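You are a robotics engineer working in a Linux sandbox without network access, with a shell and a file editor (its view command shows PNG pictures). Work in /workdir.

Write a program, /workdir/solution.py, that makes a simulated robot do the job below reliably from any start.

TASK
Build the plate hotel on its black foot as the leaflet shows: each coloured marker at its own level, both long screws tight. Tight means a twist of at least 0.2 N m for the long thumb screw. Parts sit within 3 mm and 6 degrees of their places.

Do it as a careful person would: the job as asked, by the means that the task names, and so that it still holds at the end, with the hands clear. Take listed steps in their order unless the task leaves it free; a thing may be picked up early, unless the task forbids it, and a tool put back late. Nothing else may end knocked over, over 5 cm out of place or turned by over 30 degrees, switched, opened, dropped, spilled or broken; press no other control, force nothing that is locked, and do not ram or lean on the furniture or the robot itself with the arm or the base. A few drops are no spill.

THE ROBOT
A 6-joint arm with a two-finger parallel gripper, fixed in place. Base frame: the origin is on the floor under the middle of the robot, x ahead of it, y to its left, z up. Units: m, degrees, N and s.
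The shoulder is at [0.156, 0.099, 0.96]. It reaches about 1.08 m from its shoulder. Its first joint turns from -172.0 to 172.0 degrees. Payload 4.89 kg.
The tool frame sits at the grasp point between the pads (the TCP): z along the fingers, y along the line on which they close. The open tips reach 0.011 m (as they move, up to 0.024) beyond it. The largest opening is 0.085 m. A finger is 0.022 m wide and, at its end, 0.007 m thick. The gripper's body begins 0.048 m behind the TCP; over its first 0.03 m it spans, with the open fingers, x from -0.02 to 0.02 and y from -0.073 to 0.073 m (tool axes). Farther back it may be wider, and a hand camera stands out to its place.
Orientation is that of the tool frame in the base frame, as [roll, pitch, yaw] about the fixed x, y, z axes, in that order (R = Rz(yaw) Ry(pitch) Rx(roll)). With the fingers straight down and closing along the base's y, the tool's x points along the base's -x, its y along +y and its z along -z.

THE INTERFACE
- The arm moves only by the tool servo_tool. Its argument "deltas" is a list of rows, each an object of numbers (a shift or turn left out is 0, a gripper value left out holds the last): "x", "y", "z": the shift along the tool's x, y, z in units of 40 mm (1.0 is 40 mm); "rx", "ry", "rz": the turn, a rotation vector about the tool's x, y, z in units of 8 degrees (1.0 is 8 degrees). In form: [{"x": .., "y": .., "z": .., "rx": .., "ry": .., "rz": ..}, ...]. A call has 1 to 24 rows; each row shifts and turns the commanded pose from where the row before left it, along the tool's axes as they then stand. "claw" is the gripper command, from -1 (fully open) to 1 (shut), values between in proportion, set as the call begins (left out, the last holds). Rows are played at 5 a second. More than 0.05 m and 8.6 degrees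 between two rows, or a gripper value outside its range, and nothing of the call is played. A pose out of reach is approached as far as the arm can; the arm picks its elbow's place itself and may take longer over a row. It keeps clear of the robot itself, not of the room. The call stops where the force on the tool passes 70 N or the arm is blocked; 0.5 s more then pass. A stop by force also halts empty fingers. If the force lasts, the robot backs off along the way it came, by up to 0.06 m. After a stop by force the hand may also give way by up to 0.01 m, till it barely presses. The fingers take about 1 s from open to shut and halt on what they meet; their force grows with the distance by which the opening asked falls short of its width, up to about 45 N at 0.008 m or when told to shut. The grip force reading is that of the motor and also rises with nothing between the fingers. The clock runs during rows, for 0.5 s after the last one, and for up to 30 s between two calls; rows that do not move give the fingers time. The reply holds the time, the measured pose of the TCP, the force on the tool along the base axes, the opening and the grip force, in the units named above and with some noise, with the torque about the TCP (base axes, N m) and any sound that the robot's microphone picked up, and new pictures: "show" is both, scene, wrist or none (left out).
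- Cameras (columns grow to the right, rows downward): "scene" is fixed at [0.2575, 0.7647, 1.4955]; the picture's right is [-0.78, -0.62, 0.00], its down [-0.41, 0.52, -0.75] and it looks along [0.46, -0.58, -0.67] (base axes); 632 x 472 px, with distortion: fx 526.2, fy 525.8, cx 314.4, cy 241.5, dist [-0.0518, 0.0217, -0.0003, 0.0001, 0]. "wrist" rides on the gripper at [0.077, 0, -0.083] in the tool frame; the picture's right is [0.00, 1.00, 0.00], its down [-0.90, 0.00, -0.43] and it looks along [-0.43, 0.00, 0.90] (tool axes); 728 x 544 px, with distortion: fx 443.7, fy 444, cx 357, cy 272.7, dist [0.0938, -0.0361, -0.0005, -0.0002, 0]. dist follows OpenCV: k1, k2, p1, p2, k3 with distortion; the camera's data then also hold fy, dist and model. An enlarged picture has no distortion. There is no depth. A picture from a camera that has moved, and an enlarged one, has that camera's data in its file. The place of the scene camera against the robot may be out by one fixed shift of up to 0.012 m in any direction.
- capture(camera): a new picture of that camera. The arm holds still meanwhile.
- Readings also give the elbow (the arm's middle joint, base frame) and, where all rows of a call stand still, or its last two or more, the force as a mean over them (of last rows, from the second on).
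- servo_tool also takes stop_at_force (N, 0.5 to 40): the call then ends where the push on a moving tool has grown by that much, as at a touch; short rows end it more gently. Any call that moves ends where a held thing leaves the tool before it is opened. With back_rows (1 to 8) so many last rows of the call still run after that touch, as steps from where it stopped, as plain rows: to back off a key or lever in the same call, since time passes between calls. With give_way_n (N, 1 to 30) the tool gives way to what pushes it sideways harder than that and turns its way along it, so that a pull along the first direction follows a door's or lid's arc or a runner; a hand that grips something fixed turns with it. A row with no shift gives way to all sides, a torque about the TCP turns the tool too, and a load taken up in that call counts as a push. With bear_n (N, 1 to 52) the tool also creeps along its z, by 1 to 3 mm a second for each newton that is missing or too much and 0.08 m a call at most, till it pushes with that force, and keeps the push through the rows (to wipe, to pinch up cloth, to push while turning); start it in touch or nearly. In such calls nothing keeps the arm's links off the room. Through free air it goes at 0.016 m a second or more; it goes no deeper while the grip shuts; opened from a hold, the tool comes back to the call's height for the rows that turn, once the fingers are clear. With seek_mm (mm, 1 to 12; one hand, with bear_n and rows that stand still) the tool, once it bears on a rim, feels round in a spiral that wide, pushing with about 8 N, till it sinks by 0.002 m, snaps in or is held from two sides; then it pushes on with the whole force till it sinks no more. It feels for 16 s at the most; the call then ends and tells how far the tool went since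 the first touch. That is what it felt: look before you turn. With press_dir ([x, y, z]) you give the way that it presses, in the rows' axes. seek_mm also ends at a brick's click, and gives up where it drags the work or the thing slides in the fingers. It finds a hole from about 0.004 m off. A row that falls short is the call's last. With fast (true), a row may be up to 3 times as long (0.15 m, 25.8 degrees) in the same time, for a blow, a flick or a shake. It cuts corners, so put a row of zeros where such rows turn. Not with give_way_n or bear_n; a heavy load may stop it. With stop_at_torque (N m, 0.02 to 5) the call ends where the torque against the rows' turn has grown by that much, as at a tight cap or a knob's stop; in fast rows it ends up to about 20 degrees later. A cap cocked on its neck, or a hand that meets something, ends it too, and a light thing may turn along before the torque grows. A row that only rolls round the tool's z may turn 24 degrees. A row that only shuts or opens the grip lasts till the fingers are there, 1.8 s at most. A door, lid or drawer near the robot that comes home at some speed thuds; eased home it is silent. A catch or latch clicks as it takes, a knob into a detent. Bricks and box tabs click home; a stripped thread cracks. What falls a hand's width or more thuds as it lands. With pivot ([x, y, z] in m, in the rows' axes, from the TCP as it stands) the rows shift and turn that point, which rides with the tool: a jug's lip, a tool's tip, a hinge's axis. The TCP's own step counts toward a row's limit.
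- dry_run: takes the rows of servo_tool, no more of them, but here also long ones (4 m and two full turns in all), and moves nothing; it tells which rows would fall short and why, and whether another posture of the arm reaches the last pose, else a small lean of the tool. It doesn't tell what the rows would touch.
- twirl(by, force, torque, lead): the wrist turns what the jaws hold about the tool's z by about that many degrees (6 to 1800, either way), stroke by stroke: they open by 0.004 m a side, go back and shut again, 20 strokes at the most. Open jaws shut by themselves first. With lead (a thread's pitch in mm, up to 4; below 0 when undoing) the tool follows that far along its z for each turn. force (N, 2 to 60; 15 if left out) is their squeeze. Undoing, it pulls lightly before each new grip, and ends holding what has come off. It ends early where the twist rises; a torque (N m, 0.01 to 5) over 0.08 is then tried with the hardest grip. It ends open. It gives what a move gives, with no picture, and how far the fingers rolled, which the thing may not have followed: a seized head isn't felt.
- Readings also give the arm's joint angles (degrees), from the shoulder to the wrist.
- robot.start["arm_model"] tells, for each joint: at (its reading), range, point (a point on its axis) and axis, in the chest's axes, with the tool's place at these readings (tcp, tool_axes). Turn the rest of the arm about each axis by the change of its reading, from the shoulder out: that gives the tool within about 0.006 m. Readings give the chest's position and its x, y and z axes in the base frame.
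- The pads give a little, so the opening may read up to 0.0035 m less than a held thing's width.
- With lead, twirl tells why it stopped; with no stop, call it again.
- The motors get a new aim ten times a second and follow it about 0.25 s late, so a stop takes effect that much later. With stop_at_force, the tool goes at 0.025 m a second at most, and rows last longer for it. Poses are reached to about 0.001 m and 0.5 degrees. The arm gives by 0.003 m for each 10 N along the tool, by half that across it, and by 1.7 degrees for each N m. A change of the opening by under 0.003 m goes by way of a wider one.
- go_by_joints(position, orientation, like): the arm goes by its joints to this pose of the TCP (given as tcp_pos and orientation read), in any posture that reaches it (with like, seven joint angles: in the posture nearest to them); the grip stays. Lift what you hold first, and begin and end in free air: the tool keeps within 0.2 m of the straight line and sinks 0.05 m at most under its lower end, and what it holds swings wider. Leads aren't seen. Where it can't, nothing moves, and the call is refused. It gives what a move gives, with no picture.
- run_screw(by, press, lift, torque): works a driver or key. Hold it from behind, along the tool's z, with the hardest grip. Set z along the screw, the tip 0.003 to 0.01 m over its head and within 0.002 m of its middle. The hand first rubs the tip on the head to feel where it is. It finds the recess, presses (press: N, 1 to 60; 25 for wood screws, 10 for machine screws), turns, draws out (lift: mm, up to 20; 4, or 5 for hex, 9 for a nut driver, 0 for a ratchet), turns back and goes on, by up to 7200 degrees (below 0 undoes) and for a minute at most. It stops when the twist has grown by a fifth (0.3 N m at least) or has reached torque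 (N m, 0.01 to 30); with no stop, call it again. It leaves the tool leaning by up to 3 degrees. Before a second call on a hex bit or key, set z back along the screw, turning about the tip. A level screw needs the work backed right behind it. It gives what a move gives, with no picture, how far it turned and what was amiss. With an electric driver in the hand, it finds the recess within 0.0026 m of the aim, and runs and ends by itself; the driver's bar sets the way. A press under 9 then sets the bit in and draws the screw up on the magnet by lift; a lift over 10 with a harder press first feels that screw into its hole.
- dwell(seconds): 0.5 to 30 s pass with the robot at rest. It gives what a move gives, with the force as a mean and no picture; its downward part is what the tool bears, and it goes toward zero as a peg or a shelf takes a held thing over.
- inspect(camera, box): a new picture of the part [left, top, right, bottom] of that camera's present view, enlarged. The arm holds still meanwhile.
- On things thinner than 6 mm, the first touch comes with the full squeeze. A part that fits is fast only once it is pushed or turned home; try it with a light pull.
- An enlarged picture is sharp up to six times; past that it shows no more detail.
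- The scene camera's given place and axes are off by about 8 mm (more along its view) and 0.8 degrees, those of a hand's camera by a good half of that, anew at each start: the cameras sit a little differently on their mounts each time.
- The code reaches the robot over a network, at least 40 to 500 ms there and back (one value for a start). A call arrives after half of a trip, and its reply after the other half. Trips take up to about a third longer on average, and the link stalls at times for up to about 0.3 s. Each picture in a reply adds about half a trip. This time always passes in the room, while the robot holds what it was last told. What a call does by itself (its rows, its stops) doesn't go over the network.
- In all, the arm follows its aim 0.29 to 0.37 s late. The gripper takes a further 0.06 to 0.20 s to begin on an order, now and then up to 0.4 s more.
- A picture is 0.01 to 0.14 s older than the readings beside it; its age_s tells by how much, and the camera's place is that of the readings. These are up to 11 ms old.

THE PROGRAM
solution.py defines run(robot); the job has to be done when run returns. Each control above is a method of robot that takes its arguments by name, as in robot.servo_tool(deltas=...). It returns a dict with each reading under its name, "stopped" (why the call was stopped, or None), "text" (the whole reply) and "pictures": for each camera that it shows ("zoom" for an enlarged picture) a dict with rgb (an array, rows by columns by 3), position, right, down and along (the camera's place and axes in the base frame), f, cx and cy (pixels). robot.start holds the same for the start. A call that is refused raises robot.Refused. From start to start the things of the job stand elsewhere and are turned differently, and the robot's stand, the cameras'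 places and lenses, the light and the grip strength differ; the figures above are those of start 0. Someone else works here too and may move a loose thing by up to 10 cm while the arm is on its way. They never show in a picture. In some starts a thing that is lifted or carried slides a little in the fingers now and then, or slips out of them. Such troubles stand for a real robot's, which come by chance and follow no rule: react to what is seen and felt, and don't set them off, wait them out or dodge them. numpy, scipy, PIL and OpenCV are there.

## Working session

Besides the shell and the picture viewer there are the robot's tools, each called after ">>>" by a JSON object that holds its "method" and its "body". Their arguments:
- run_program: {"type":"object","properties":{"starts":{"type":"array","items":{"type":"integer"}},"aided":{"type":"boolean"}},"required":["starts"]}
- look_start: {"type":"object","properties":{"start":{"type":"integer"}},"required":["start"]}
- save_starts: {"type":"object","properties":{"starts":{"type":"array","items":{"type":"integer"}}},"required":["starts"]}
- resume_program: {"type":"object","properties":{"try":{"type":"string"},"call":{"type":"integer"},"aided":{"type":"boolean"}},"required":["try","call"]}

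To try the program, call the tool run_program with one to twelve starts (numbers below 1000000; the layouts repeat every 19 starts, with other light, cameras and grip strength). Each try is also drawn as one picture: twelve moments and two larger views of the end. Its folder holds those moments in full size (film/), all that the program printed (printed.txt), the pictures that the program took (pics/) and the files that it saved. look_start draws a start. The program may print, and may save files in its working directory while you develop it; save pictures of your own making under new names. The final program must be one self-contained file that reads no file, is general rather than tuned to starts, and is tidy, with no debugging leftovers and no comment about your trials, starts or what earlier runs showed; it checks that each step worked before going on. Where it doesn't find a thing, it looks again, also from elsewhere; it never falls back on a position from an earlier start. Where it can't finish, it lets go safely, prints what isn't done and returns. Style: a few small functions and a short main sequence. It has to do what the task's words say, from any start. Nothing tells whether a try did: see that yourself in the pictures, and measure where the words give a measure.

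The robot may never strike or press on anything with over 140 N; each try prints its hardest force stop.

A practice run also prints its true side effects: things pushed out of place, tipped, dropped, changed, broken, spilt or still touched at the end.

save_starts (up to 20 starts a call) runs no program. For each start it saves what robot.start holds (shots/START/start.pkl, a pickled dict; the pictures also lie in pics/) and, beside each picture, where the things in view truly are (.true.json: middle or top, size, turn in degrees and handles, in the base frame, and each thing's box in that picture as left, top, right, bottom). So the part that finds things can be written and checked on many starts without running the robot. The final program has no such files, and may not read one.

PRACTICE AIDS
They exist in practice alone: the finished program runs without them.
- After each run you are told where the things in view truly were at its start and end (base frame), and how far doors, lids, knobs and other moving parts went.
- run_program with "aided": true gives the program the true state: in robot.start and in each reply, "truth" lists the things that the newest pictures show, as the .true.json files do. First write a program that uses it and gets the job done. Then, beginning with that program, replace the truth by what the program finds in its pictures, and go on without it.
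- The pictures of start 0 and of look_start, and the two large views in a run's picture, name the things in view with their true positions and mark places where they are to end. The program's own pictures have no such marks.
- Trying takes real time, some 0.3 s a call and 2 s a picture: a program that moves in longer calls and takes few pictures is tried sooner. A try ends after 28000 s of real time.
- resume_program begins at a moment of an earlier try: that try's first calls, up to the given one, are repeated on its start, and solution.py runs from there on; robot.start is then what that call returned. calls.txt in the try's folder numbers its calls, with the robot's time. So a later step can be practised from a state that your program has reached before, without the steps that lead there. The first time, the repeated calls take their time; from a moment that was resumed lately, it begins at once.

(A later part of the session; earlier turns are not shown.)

View /workdir/v/m.png

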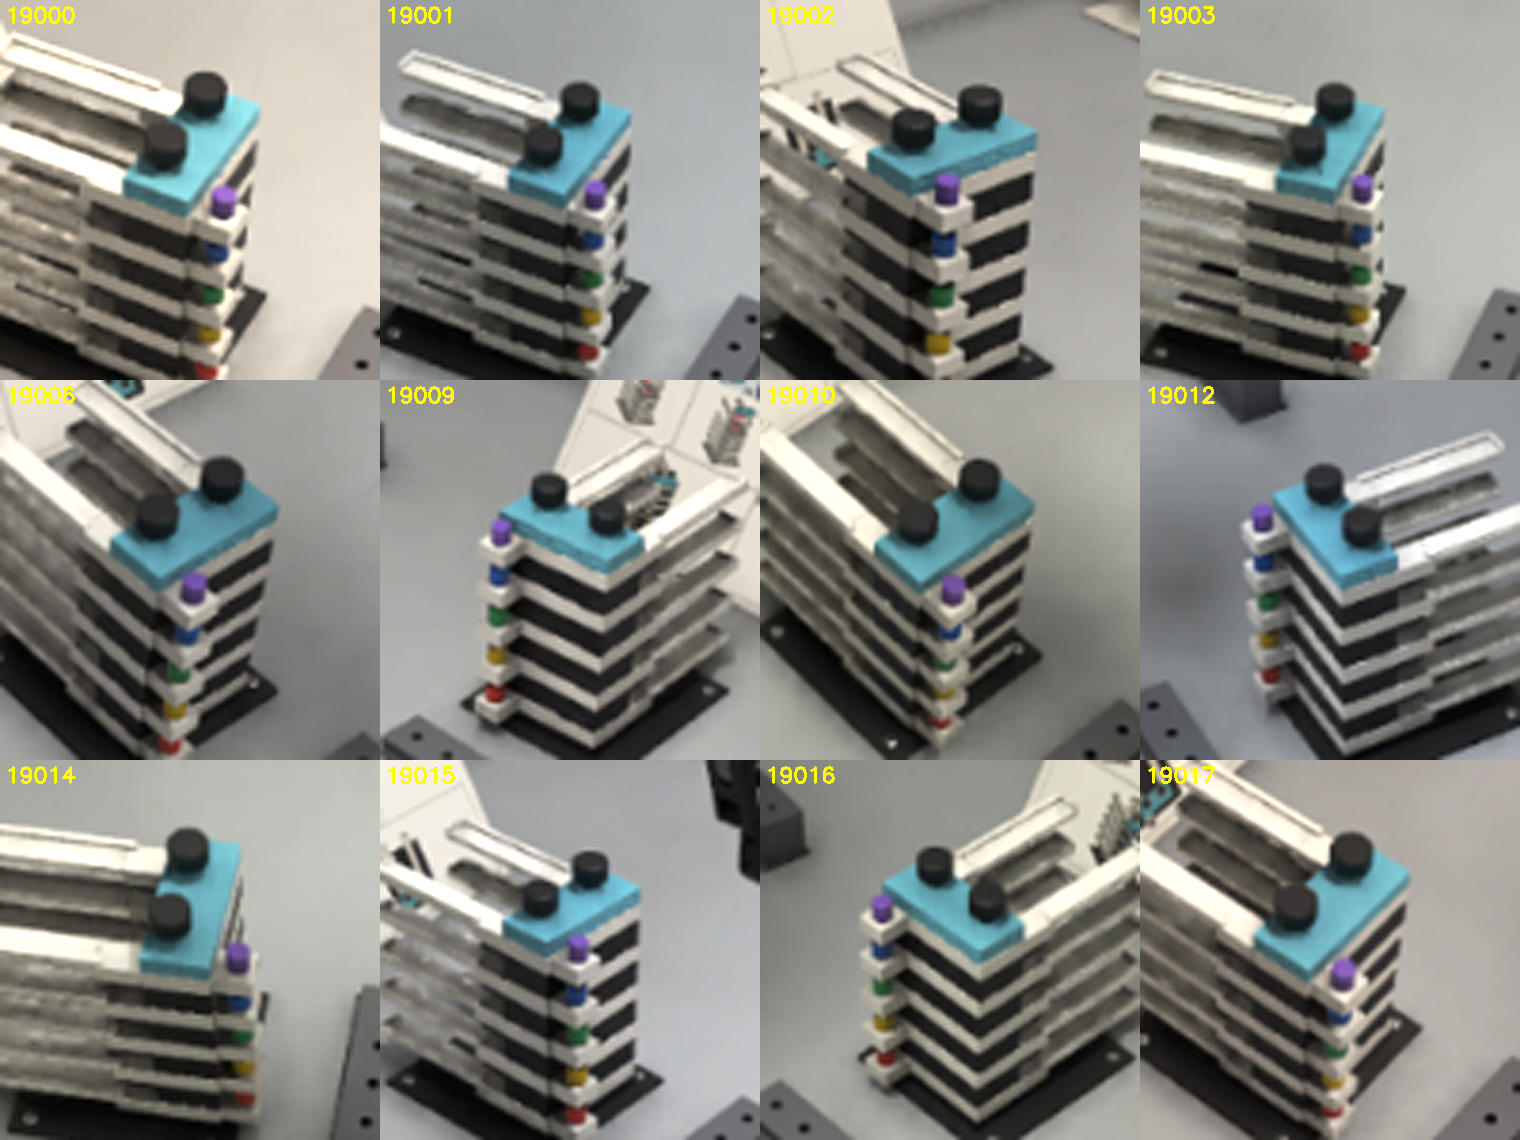

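View /workdir/runs/030_start19003/film.png

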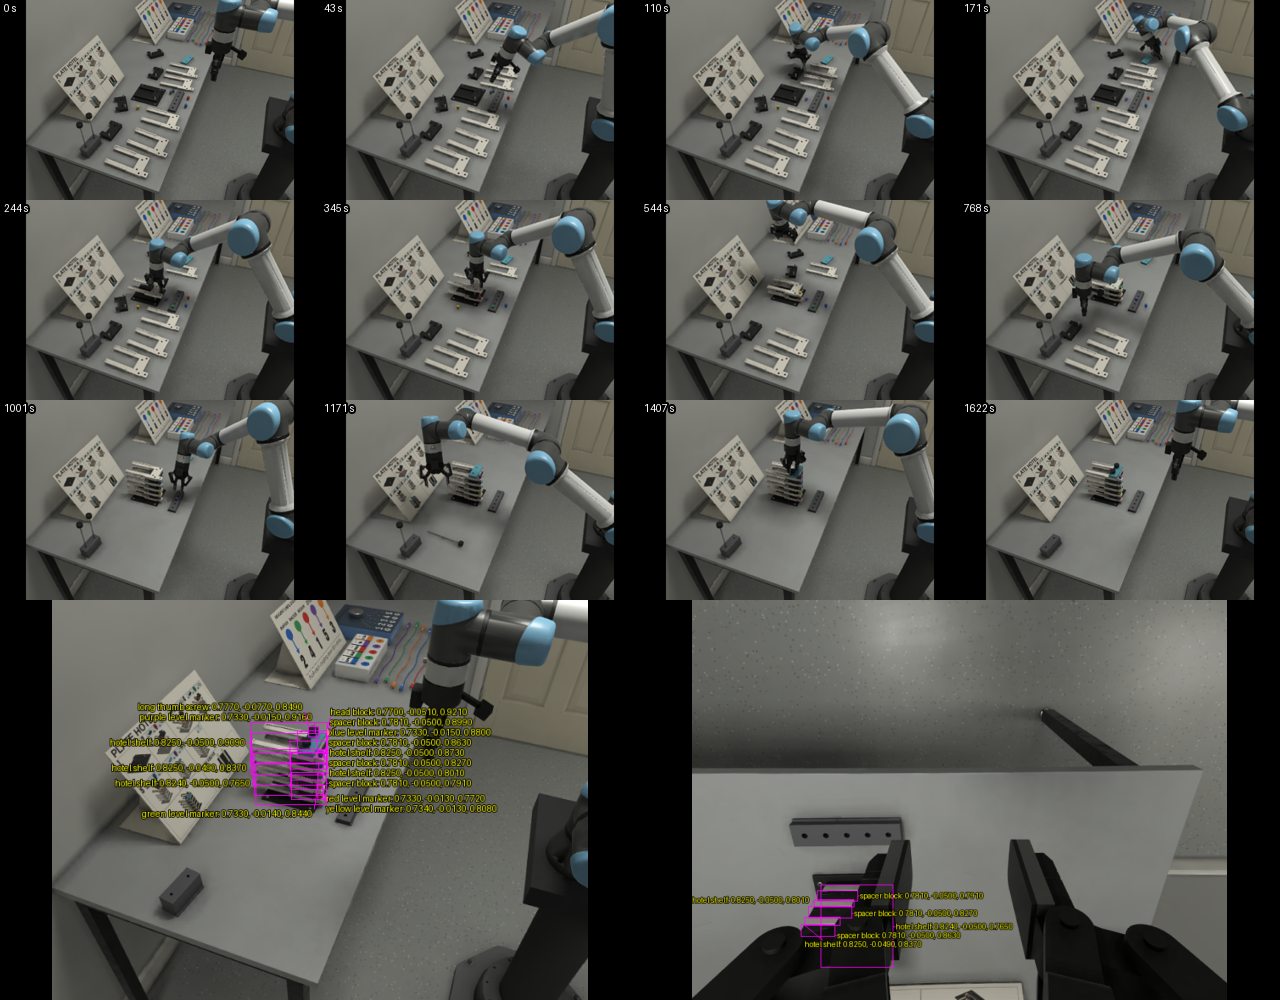

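>>> {"method": "run_program", "body": {"starts": [19004,19005,19007,19008,19011,19013,19018]}}

```text
start 19004: the program ran to its end; ended at 1181 s after 414 calls; force stops 0; side effects: none; picture: runs/031_start19004/film.png
truly, at the start (base frame, m): red level marker middle [0.841, -0.226, 0.752], turned 30.0 degrees; hotel shelf middle [0.719, 0.069, 0.749], turned -87.0 degrees; spacer block middle [0.925, 0.088, 0.761], turned 176.0 degrees; yellow level marker middle [0.698, -0.05, 0.752], turned -7.0 degrees; hotel shelf middle [0.695, -0.26, 0.749], turned -90.0 degrees; spacer block middle [0.974, -0.068, 0.761], turned -84.0 degrees; green level marker middle [0.699, -0.097, 0.752], turned 81.0 degrees; hotel shelf middle [0.704, 0.208, 0.749], turned -94.0 degrees; spacer block middle [0.875, 0.193, 0.761], turned -92.0 degrees; blue level marker middle [0.567, -0.186, 0.752], turned -73.0 degrees; hotel shelf middle [0.781, -0.453, 0.749], turned -169.0 degrees; spacer block middle [0.985, -0.422, 0.761], turned -122.0 degrees; purple level marker middle [0.582, 0.01, 0.752], turned 96.0 degrees; hotel shelf middle [0.72, 0.354, 0.749], turned -93.0 degrees; head block middle [0.686, -0.646, 0.747], turned -17.0 degrees; long thumb screw middle [0.954, 0.354, 0.846], turned -110.0 degrees
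truly, at the end (base frame, m): red level marker middle [0.734, -0.063, 0.772], turned 27.0 degrees; hotel shelf middle [0.825, -0.1, 0.765], turned -90.0 degrees; spacer block middle [0.781, -0.1, 0.827], turned -90.0 degrees; yellow level marker middle [0.734, -0.064, 0.808], turned 18.0 degrees; hotel shelf middle [0.825, -0.1, 0.801], turned -90.0 degrees; spacer block middle [0.781, -0.1, 0.791], turned -90.0 degrees; green level marker middle [0.733, -0.064, 0.844], turned 92.0 degrees; hotel shelf middle [0.825, -0.1, 0.873], turned -90.0 degrees; spacer block middle [0.782, -0.1, 0.863], turned -90.0 degrees; blue level marker middle [0.734, -0.064, 0.88], turned -68.0 degrees; hotel shelf middle [0.825, -0.1, 0.837], turned -90.0 degrees; spacer block middle [0.781, -0.1, 0.899], turned -90.0 degrees; purple level marker middle [0.732, -0.064, 0.916], turned 72.0 degrees; hotel shelf middle [0.824, -0.1, 0.909], turned -90.0 degrees; head block middle [0.77, -0.1, 0.921], turned -90.0 degrees; long thumb screw middle [0.777, -0.127, 0.849], turned -170.0 degrees
Looking again: the red marker is not where it should be.
A screw is tight at 0.32 N m, after 5.0 turns.
A screw is tight at 0.32 N m, after 5.0 turns.
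The plate hotel is built.

start 19005: the program ran to its end; ended at 1430 s after 452 calls; force stops 0; side effects: none; picture: runs/031_start19005/film.png
truly, at the start (base frame, m): red level marker middle [0.69, -0.068, 0.752], turned -58.0 degrees; hotel shelf middle [0.705, 0.157, 0.749], turned -87.0 degrees; spacer block middle [0.898, 0.143, 0.761], turned -28.0 degrees; yellow level marker middle [0.562, 0.116, 0.752], turned -16.0 degrees; hotel shelf middle [0.695, -0.16, 0.749], turned -90.0 degrees; spacer block middle [0.872, -0.143, 0.761], turned 171.0 degrees; green level marker middle [0.728, -0.062, 0.752], turned -106.0 degrees; hotel shelf middle [0.703, 0.298, 0.749], turned -90.0 degrees; spacer block middle [0.912, 0.299, 0.761], turned 113.0 degrees; blue level marker middle [0.588, -0.079, 0.752], turned -89.0 degrees; hotel shelf middle [0.684, -0.303, 0.749], turned -80.0 degrees; spacer block middle [0.932, -0.324, 0.761], turned 174.0 degrees; purple level marker middle [0.589, -0.027, 0.752], turned -142.0 degrees; hotel shelf middle [0.689, 0.445, 0.749], turned -85.0 degrees; head block middle [0.695, -0.523, 0.747], turned -63.0 degrees; long thumb screw middle [0.908, 0.462, 0.846], turned -116.0 degrees
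truly, at the end (base frame, m): red level marker middle [0.733, 0.036, 0.772], turned -15.0 degrees; hotel shelf middle [0.824, 0.0, 0.765], turned -90.0 degrees; spacer block middle [0.781, 0.0, 0.827], turned -91.0 degrees; hotel shelf middle [0.825, 0.0, 0.801], turned -90.0 degrees; spacer block middle [0.781, 0.0, 0.791], turned -90.0 degrees; green level marker middle [0.734, 0.036, 0.844], turned -79.0 degrees; hotel shelf middle [0.825, 0.0, 0.837], turned -90.0 degrees; spacer block middle [0.781, 0.0, 0.899], turned -90.0 degrees; blue level marker middle [0.734, 0.036, 0.88], turned -83.0 degrees; hotel shelf middle [0.825, 0.0, 0.873], turned -90.0 degrees; spacer block middle [0.782, 0.0, 0.863], turned -91.0 degrees; purple level marker middle [0.733, 0.037, 0.916], turned -142.0 degrees; hotel shelf middle [0.825, 0.0, 0.909], turned -90.0 degrees; head block middle [0.771, 0.001, 0.921], turned -91.0 degrees; long thumb screw middle [0.777, -0.027, 0.849], turned -148.0 degrees; long thumb screw middle [0.777, 0.027, 0.849], turned 160.0 degrees
Looking again: the red marker could not be taken.
A screw is tight at 0.32 N m, after 5.0 turns.
A screw is tight at 0.32 N m, after 5.0 turns.
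The plate hotel is built.

start 19007: the program ran to its end; ended at 1577 s after 519 calls; force stops 0; side effects: none; picture: runs/031_start19007/film.png
truly, at the start (base frame, m): red level marker middle [0.488, -0.061, 0.752], turned -162.0 degrees; hotel shelf middle [0.583, 0.117, 0.749], turned -88.0 degrees; spacer block middle [0.84, 0.003, 0.761], turned 59.0 degrees; yellow level marker middle [0.599, 0.024, 0.752], turned -44.0 degrees; hotel shelf middle [0.579, -0.213, 0.749], turned 95.0 degrees; spacer block middle [0.773, -0.243, 0.761], turned -105.0 degrees; green level marker middle [0.608, -0.085, 0.752], turned 18.0 degrees; hotel shelf middle [0.585, 0.252, 0.749], turned -91.0 degrees; spacer block middle [0.774, 0.139, 0.761], turned -166.0 degrees; blue level marker middle [0.638, -0.028, 0.757], turned -18.0 degrees; hotel shelf middle [0.588, -0.362, 0.749], turned -89.0 degrees; spacer block middle [0.796, -0.39, 0.761], turned -5.0 degrees; purple level marker middle [0.603, -0.016, 0.752], turned 69.0 degrees; hotel shelf middle [0.579, 0.395, 0.749], turned -97.0 degrees; head block middle [0.587, -0.579, 0.747], turned 21.0 degrees; long thumb screw middle [0.776, 0.285, 0.846], turned -86.0 degrees
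truly, at the end (base frame, m): red level marker middle [0.634, -0.014, 0.772], turned -138.0 degrees; hotel shelf middle [0.725, -0.05, 0.801], turned -90.0 degrees; spacer block middle [0.681, -0.05, 0.899], turned -90.0 degrees; yellow level marker middle [0.633, -0.014, 0.808], turned -53.0 degrees; hotel shelf middle [0.725, -0.05, 0.765], turned -90.0 degrees; spacer block middle [0.681, -0.05, 0.791], turned -90.0 degrees; green level marker middle [0.633, -0.014, 0.844], turned 121.0 degrees; hotel shelf middle [0.724, -0.05, 0.837], turned -90.0 degrees; spacer block middle [0.681, -0.05, 0.827], turned -90.0 degrees; blue level marker middle [0.633, -0.015, 0.88], turned 63.0 degrees; hotel shelf middle [0.724, -0.05, 0.873], turned -90.0 degrees; spacer block middle [0.681, -0.05, 0.863], turned -90.0 degrees; purple level marker middle [0.632, -0.015, 0.916], turned 11.0 degrees; hotel shelf middle [0.724, -0.05, 0.909], turned -90.0 degrees; head block middle [0.67, -0.05, 0.921], turned -90.0 degrees; long thumb screw middle [0.677, -0.077, 0.849], turned -144.0 degrees
Looking again: the green marker is not where it should be.
Looking again: the green marker has left the fingers.
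Looking again: the shelf has left the fingers.
Looking again: the shelf could not be taken.
A screw is tight at 0.32 N m, after 5.1 turns.
A screw is tight at 0.32 N m, after 5.1 turns.
The plate hotel is built.

start 19008: the program ran to its end; ended at 1054 s after 370 calls; force stops 0; side effects: none; picture: runs/031_start19008/film.png
truly, at the start (base frame, m): red level marker middle [0.553, -0.069, 0.752], turned 47.0 degrees; hotel shelf middle [0.645, 0.06, 0.749], turned -90.0 degrees; spacer block middle [0.816, 0.072, 0.761], turned -66.0 degrees; yellow level marker middle [0.515, 0.092, 0.752], turned 114.0 degrees; hotel shelf middle [0.648, -0.255, 0.749], turned -91.0 degrees; spacer block middle [0.83, -0.293, 0.761], turned 93.0 degrees; green level marker middle [0.655, -0.175, 0.752], turned 164.0 degrees; hotel shelf middle [0.641, 0.199, 0.749], turned -89.0 degrees; spacer block middle [0.997, 0.166, 0.761], turned -6.0 degrees; blue level marker middle [0.51, -0.151, 0.752], turned 80.0 degrees; hotel shelf middle [0.637, -0.415, 0.749], turned -101.0 degrees; spacer block middle [0.832, -0.459, 0.761], turned -65.0 degrees; purple level marker middle [0.649, -0.106, 0.752], turned 121.0 degrees; hotel shelf middle [0.668, 0.357, 0.749], turned -98.0 degrees; head block middle [0.666, -0.587, 0.747], turned -128.0 degrees; long thumb screw middle [0.893, 0.378, 0.846], turned -106.0 degrees
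truly, at the end (base frame, m): red level marker middle [0.683, -0.065, 0.772], turned 48.0 degrees; hotel shelf middle [0.774, -0.101, 0.801], turned -90.0 degrees; spacer block middle [0.731, -0.1, 0.791], turned -90.0 degrees; yellow level marker middle [0.683, -0.065, 0.808], turned 75.0 degrees; hotel shelf middle [0.774, -0.1, 0.765], turned -90.0 degrees; spacer block middle [0.73, -0.101, 0.827], turned -90.0 degrees; green level marker middle [0.683, -0.065, 0.844], turned 167.0 degrees; hotel shelf middle [0.774, -0.101, 0.837], turned -90.0 degrees; spacer block middle [0.73, -0.101, 0.863], turned -90.0 degrees; blue level marker middle [0.682, -0.065, 0.88], turned 119.0 degrees; hotel shelf middle [0.773, -0.101, 0.873], turned -90.0 degrees; spacer block middle [0.73, -0.101, 0.899], turned -90.0 degrees; purple level marker middle [0.682, -0.065, 0.916], turned 121.0 degrees; hotel shelf middle [0.773, -0.101, 0.909], turned -90.0 degrees; head block middle [0.719, -0.101, 0.921], turned -90.0 degrees; long thumb screw middle [0.727, -0.127, 0.849], turned -169.0 degrees
Looking again: the shelf has left the fingers.
A screw is tight at 0.32 N m, after 5.1 turns.
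A screw is tight at 0.32 N m, after 5.0 turns.
The plate hotel is built.

start 19011: the program ran to its end; ended at 1163 s after 380 calls; force stops 0; side effects: none; picture: runs/031_start19011/film.png
truly, at the start (base frame, m): red level marker middle [0.498, -0.031, 0.752], turned -60.0 degrees; hotel shelf middle [0.582, 0.07, 0.749], turned -88.0 degrees; spacer block middle [0.772, 0.065, 0.761], turned -47.0 degrees; yellow level marker middle [0.605, -0.029, 0.752], turned -42.0 degrees; hotel shelf middle [0.589, -0.263, 0.749], turned -87.0 degrees; spacer block middle [0.778, -0.262, 0.761], turned 49.0 degrees; green level marker middle [0.605, -0.164, 0.752], turned -24.0 degrees; hotel shelf middle [0.575, 0.198, 0.749], turned -93.0 degrees; spacer block middle [0.837, 0.201, 0.761], turned -54.0 degrees; blue level marker middle [0.63, -0.067, 0.748], turned 83.0 degrees; hotel shelf middle [0.637, -0.428, 0.749], turned -71.0 degrees; spacer block middle [0.868, -0.452, 0.761], turned -85.0 degrees; purple level marker middle [0.503, -0.165, 0.752], turned -100.0 degrees; hotel shelf middle [0.614, 0.337, 0.749], turned -97.0 degrees; head block middle [0.705, -0.591, 0.747], turned -18.0 degrees; long thumb screw middle [0.796, 0.38, 0.846], turned -117.0 degrees
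truly, at the end (base frame, m): red level marker middle [0.632, -0.064, 0.772], turned -62.0 degrees; hotel shelf middle [0.724, -0.1, 0.801], turned -91.0 degrees; spacer block middle [0.681, -0.1, 0.791], turned -90.0 degrees; yellow level marker middle [0.634, -0.063, 0.808], turned -35.0 degrees; hotel shelf middle [0.724, -0.1, 0.765], turned -90.0 degrees; spacer block middle [0.681, -0.1, 0.827], turned -90.0 degrees; green level marker middle [0.632, -0.064, 0.844], turned -19.0 degrees; hotel shelf middle [0.724, -0.1, 0.837], turned -90.0 degrees; spacer block middle [0.681, -0.1, 0.863], turned -90.0 degrees; blue level marker middle [0.633, -0.065, 0.88], turned -136.0 degrees; hotel shelf middle [0.724, -0.1, 0.873], turned -90.0 degrees; spacer block middle [0.681, -0.1, 0.899], turned -90.0 degrees; purple level marker middle [0.633, -0.063, 0.916], turned -49.0 degrees; hotel shelf middle [0.724, -0.099, 0.909], turned -90.0 degrees; head block middle [0.67, -0.1, 0.921], turned -90.0 degrees; long thumb screw middle [0.677, -0.127, 0.849], turned 174.0 degrees
Looking again: the purple marker is not where it should be.
A screw is tight at 0.32 N m, after 5.0 turns.
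A screw is tight at 0.32 N m, after 5.1 turns.
The plate hotel is built.

start 19013: the program ran to its end; ended at 1017 s after 343 calls; force stops 0; side effects: none; picture: runs/031_start19013/film.png
truly, at the start (base frame, m): red level marker middle [0.646, -0.044, 0.752], turned 3.0 degrees; hotel shelf middle [0.745, 0.11, 0.749], turned -90.0 degrees; spacer block middle [0.907, 0.215, 0.761], turned -93.0 degrees; yellow level marker middle [0.668, 0.018, 0.752], turned -115.0 degrees; hotel shelf middle [0.745, -0.21, 0.749], turned -90.0 degrees; spacer block middle [0.78, -0.506, 0.761], turned -97.0 degrees; green level marker middle [0.754, -0.131, 0.752], turned 42.0 degrees; hotel shelf middle [0.748, 0.242, 0.749], turned -87.0 degrees; spacer block middle [1.003, 0.167, 0.761], turned -84.0 degrees; blue level marker middle [0.629, 0.031, 0.752], turned -48.0 degrees; hotel shelf middle [0.767, -0.36, 0.749], turned -81.0 degrees; spacer block middle [0.96, -0.248, 0.761], turned 178.0 degrees; purple level marker middle [0.608, -0.026, 0.752], turned 78.0 degrees; hotel shelf middle [0.762, 0.413, 0.749], turned -86.0 degrees; head block middle [0.675, -0.52, 0.747], turned 61.0 degrees; long thumb screw middle [0.94, 0.401, 0.846], turned -75.0 degrees
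truly, at the end (base frame, m): red level marker middle [0.783, -0.014, 0.772], turned 16.0 degrees; hotel shelf middle [0.874, -0.05, 0.765], turned -90.0 degrees; spacer block middle [0.831, -0.05, 0.827], turned -90.0 degrees; yellow level marker middle [0.782, -0.014, 0.808], turned -139.0 degrees; hotel shelf middle [0.874, -0.05, 0.801], turned -90.0 degrees; spacer block middle [0.831, -0.05, 0.863], turned -90.0 degrees; green level marker middle [0.783, -0.013, 0.844], turned 34.0 degrees; hotel shelf middle [0.874, -0.05, 0.837], turned -91.0 degrees; spacer block middle [0.831, -0.05, 0.899], turned -90.0 degrees; blue level marker middle [0.782, -0.014, 0.88], turned -62.0 degrees; hotel shelf middle [0.874, -0.05, 0.873], turned -90.0 degrees; spacer block middle [0.831, -0.05, 0.791], turned -90.0 degrees; purple level marker middle [0.782, -0.014, 0.916], turned 68.0 degrees; hotel shelf middle [0.874, -0.05, 0.909], turned -90.0 degrees; head block middle [0.82, -0.05, 0.921], turned -90.0 degrees; long thumb screw middle [0.827, -0.077, 0.849], turned -157.0 degrees
A screw is tight at 0.32 N m, after 5.0 turns.
A screw is tight at 0.32 N m, after 5.1 turns.
The plate hotel is built.

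start 19018: the program ran to its end; ended at 1127 s after 354 calls; force stops 0; side effects: none; picture: runs/031_start19018/film.png
truly, at the start (base frame, m): red level marker middle [0.577, -0.11, 0.752], turned -124.0 degrees; hotel shelf middle [0.68, 0.167, 0.749], turned -88.0 degrees; spacer block middle [0.922, 0.154, 0.761], turned 110.0 degrees; yellow level marker middle [0.577, 0.084, 0.752], turned -117.0 degrees; hotel shelf middle [0.748, -0.165, 0.749], turned -85.0 degrees; spacer block middle [0.944, -0.183, 0.761], turned -75.0 degrees; green level marker middle [0.686, -0.015, 0.752], turned -158.0 degrees; hotel shelf middle [0.697, 0.296, 0.749], turned -91.0 degrees; spacer block middle [0.888, 0.298, 0.761], turned -77.0 degrees; blue level marker middle [0.586, -0.036, 0.752], turned -75.0 degrees; hotel shelf middle [0.695, -0.292, 0.749], turned -90.0 degrees; spacer block middle [0.872, -0.371, 0.761], turned -1.0 degrees; purple level marker middle [0.573, 0.044, 0.752], turned 90.0 degrees; hotel shelf middle [0.823, 0.443, 0.749], turned -82.0 degrees; head block middle [0.763, -0.49, 0.747], turned 84.0 degrees; long thumb screw middle [0.986, 0.457, 0.846], turned -82.0 degrees
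truly, at the end (base frame, m): red level marker middle [0.733, 0.035, 0.772], turned -73.0 degrees; hotel shelf middle [0.825, 0.0, 0.801], turned -90.0 degrees; spacer block middle [0.781, 0.0, 0.791], turned -90.0 degrees; yellow level marker middle [0.734, 0.035, 0.808], turned -134.0 degrees; hotel shelf middle [0.825, 0.0, 0.765], turned -89.0 degrees; spacer block middle [0.781, 0.0, 0.827], turned -90.0 degrees; green level marker middle [0.734, 0.035, 0.844], turned -133.0 degrees; hotel shelf middle [0.825, 0.0, 0.873], turned -90.0 degrees; spacer block middle [0.781, -0.001, 0.863], turned -90.0 degrees; blue level marker middle [0.734, 0.036, 0.88], turned -98.0 degrees; hotel shelf middle [0.825, -0.001, 0.837], turned -90.0 degrees; spacer block middle [0.781, 0.0, 0.899], turned -90.0 degrees; purple level marker middle [0.733, 0.036, 0.916], turned 76.0 degrees; hotel shelf middle [0.825, 0.0, 0.909], turned -90.0 degrees; head block middle [0.77, 0.0, 0.921], turned -90.0 degrees; long thumb screw middle [0.777, -0.027, 0.849], turned -125.0 degrees
Looking again: the spacer is not where it should be.
A screw is tight at 0.32 N m, after 5.0 turns.
A screw is tight at 0.32 N m, after 5.1 turns.
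The plate hotel is built.
```

```bash
cd /workdir; md5sum solution.py; ls runs | tail -20; ls runs/031_start19005 runs/031_start19005/pics | tail -30; cat /tmp/a.py
```

```text
0d705d2b9d31fc0e44da340d738ab4da  solution.py
029_start265
030_start19000
030_start19001
030_start19002
030_start19003
030_start19006
030_start19009
030_start19010
030_start19012
030_start19014
030_start19015
030_start19016
030_start19017
031_start19004
031_start19005
031_start19007
031_start19008
031_start19011
031_start19013
031_start19018
390_wrist.json
390_wrist.png
398_wrist.json
398_wrist.png
400_wrist.json
400_wrist.png
408_wrist.json
408_wrist.png
415_wrist.json
415_wrist.png
417_wrist.json
417_wrist.png
426_wrist.json
426_wrist.png
432_wrist.json
432_wrist.png
434_wrist.json
434_wrist.png
443_wrist.json
443_wrist.png
452_wrist.json
452_wrist.png
466_wrist.json
466_wrist.png
474_wrist.json
474_wrist.png
485_wrist.json
485_wrist.png
495_wrist.json
495_wrist.png
import sys,warnings; sys.path.insert(0,'/workdir'); warnings.simplefilter('ignore')
from lib import *
ims=[]
for r in sorted(glob.glob('/workdir/runs/030_*')):
    f=sorted(glob.glob(r+'/film/*.png'))[-1]; im=cv2.imread(f); h=cv2.cvtColor(im,cv2.COLOR_BGR2HSV)
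    first=cv2.imread(sorted(glob.glob(r+'/film/*.png'))[0]); ch=cv2.absdiff(im,first).max(2)>25
    m=((h[...,0]>88)&(h[...,0]<102)&(h[...,1]>70)&(h[...,2]>60)&ch).astype(np.uint8)
    n,l,st,c=cv2.connectedComponentsWithStats(cv2.dilate(m,np.ones((5,5)))); k=1+st[1:,4].argmax(); u,v=c[k].astype(int)
    im=cv2.copyMakeBorder(im,60,60,60,60,0)[v+20:v+120,u+10:u+110]; im=cv2.resize(im,None,fx=3.8,fy=3.8,interpolation=cv2.INTER_CUBIC); im=np.clip(im*1.4,0,255).astype(np.uint8)
    cv2.putText(im,r.split('start')[1],(5,22),0,.7,(0,255,255),2); ims.append(im)
tile(ims,4)
```

```bash
cd /workdir; sed -i 's/030_\*/031_*/' /tmp/a.py && python3 /tmp/a.py; ls -la v/m.png; ls runs/031_start19005; cat runs/031_start19005/printed.txt; cp v/m.png v/m031.png
python3 - <<'E'
import cv2,numpy as np
n=[434,443,452,466,474,495]
ims=[cv2.imread(f'/workdir/runs/031_start19005/pics/{k}_wrist.png') for k in n]
for k,i in zip(n,ims): cv2.putText(i,str(k),(5,25),0,.8,(0,255,255),2)
cv2.imwrite('/workdir/v/w19005.png',np.vstack([np.hstack(ims[:3]),np.hstack(ims[3:])]))
E
```

```text
-rw-r--r-- 1 agent agent 1175934 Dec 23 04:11 v/m.png
calls.txt
film
film.png
pics
printed.txt
solution.py
Looking again: the red marker could not be taken.
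A screw is tight at 0.32 N m, after 5.0 turns.
A screw is tight at 0.32 N m, after 5.0 turns.
The plate hotel is built.
```

View /workdir/v/m031.png

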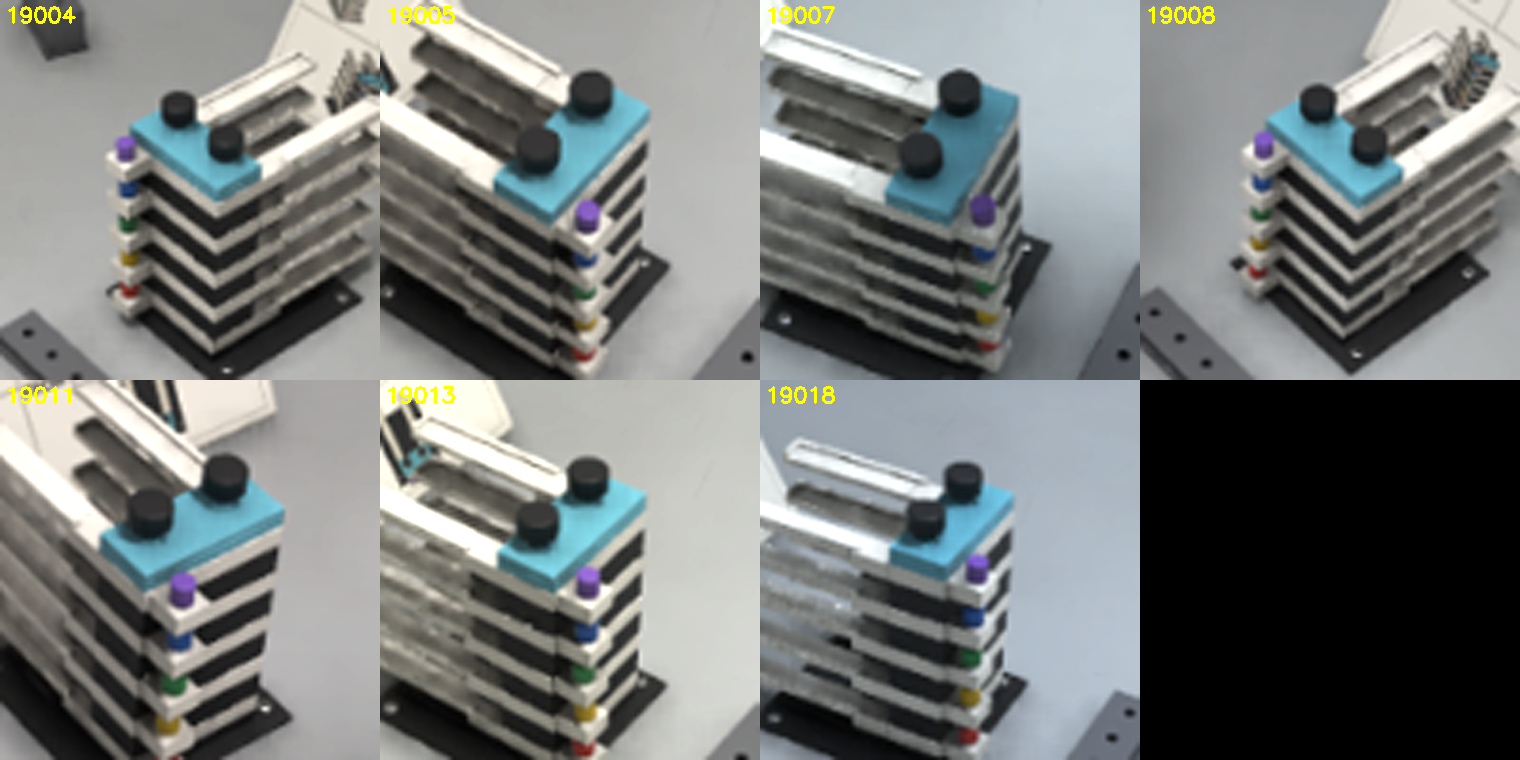

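View /workdir/v/w19005.png

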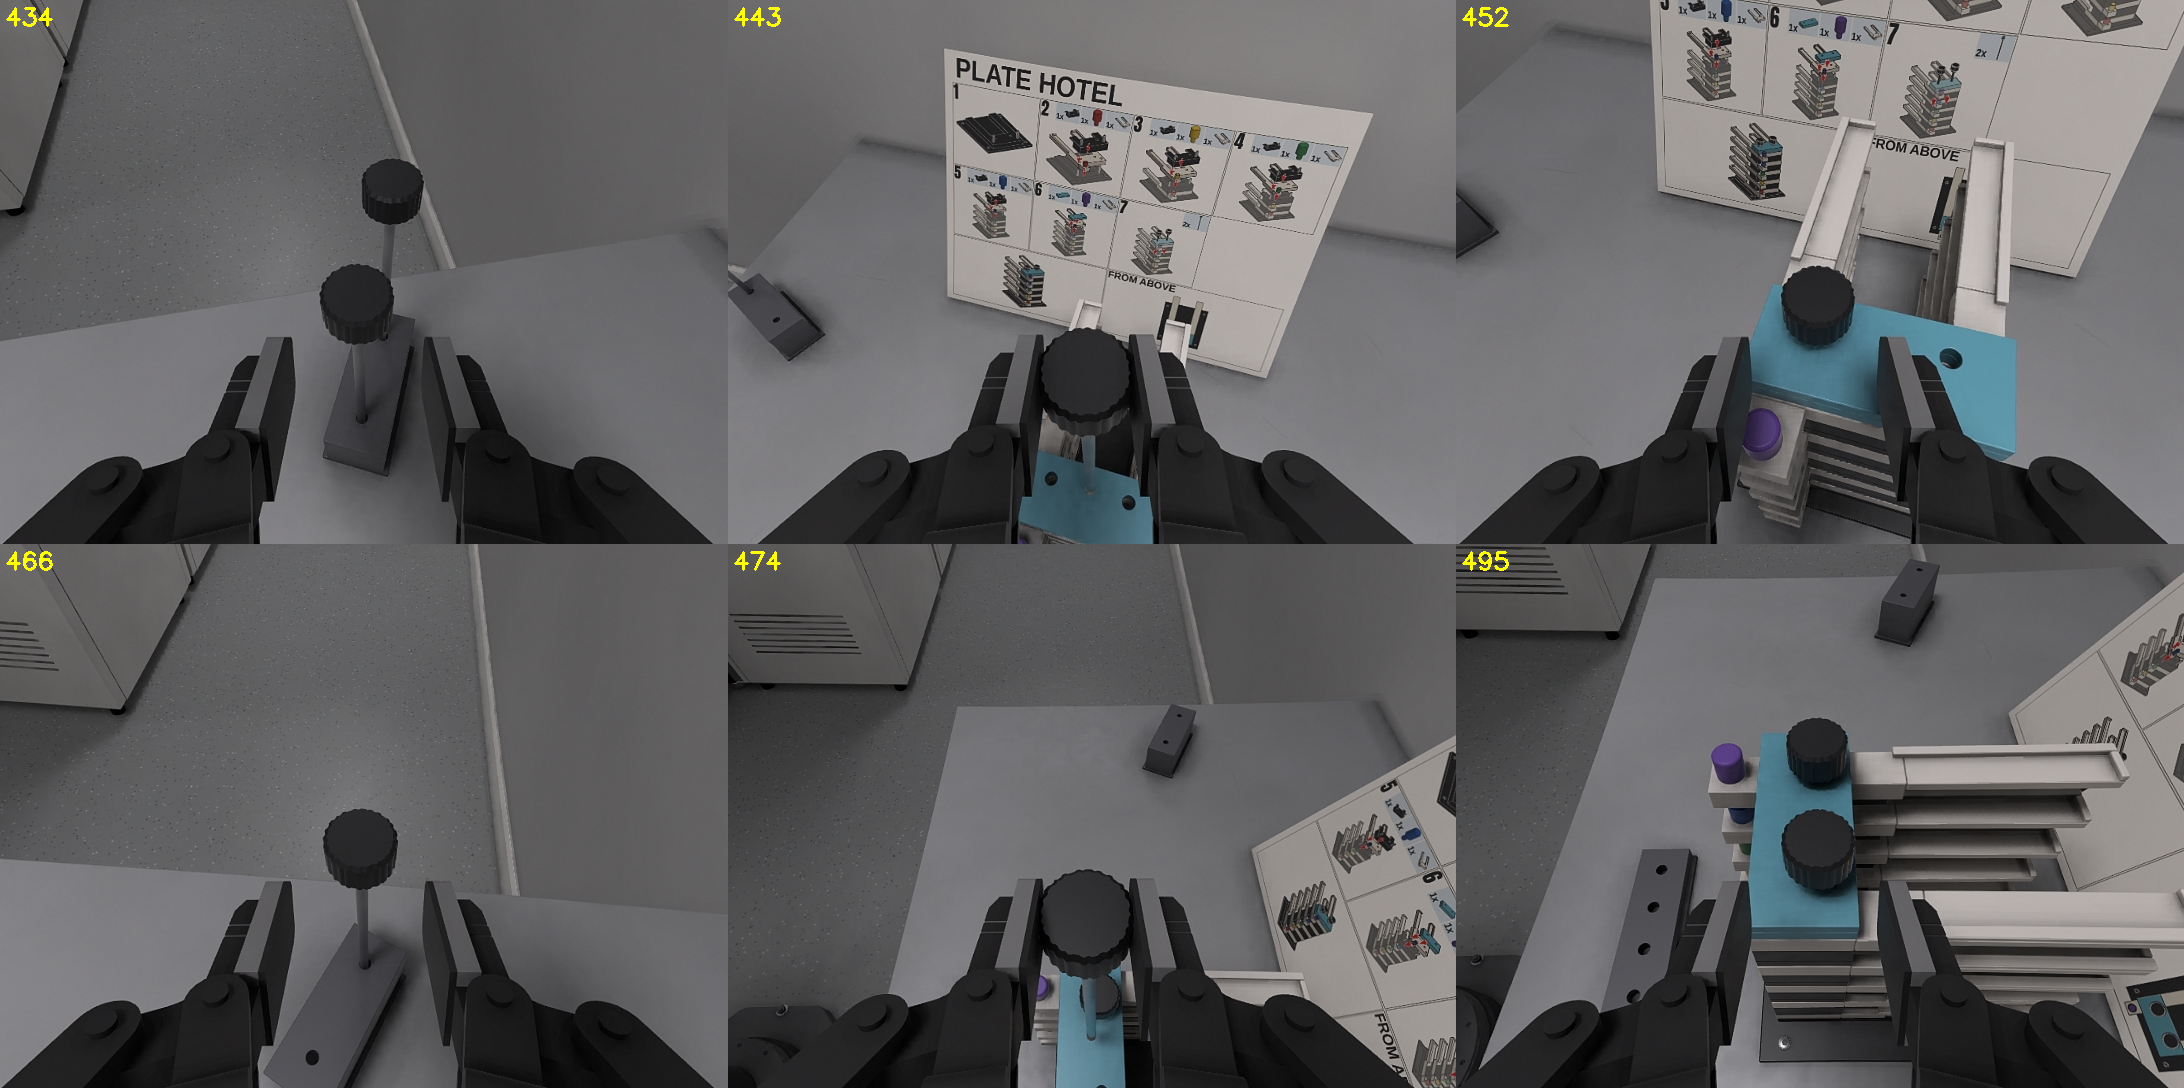

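```bash
cd /workdir; python3 -m py_compile solution.py && echo ok; grep -nE "^import|^from|open\(|pickle|imwrite|truth|aided|TODO|debug" solution.py; for d in runs/030_* runs/031_*; do cmp -s $d/solution.py solution.py && echo -n "same " ; tail -1 $d/printed.txt; echo; done | grep -v '^$' | sort | uniq -c; cat runs/03[01]_*/printed.txt | grep -v "tight at\|is built" | sort | uniq -c
```

```text
ok
6:import re
7:from collections import namedtuple
8:from contextlib import suppress
9:from functools import lru_cache
10:from itertools import islice, product
12:import cv2
13:import numpy as np
14:from numpy.linalg import inv, norm
15:from scipy.ndimage import map_coordinates
16:from scipy.spatial import ConvexHull
17:from scipy.spatial.distance import cdist
18:from scipy.spatial.transform import Rotation
     19 same The plate hotel is built.
      1 Looking again: the green marker has left the fingers.
      1 Looking again: the green marker is not where it should be.
      1 Looking again: the head block has left the fingers.
      1 Looking again: the purple marker is not where it should be.
      1 Looking again: the red marker could not be taken.
      1 Looking again: the red marker has left the fingers.
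      1 Looking again: the red marker is not where it should be.
      2 Looking again: the screw has left the fingers.
      1 Looking again: the shelf could not be taken.
      3 Looking again: the shelf has left the fingers.
      2 Looking again: the shelf is not where it should be.
      3 Looking again: the spacer has left the fingers.
      2 Looking again: the spacer is not where it should be.
```

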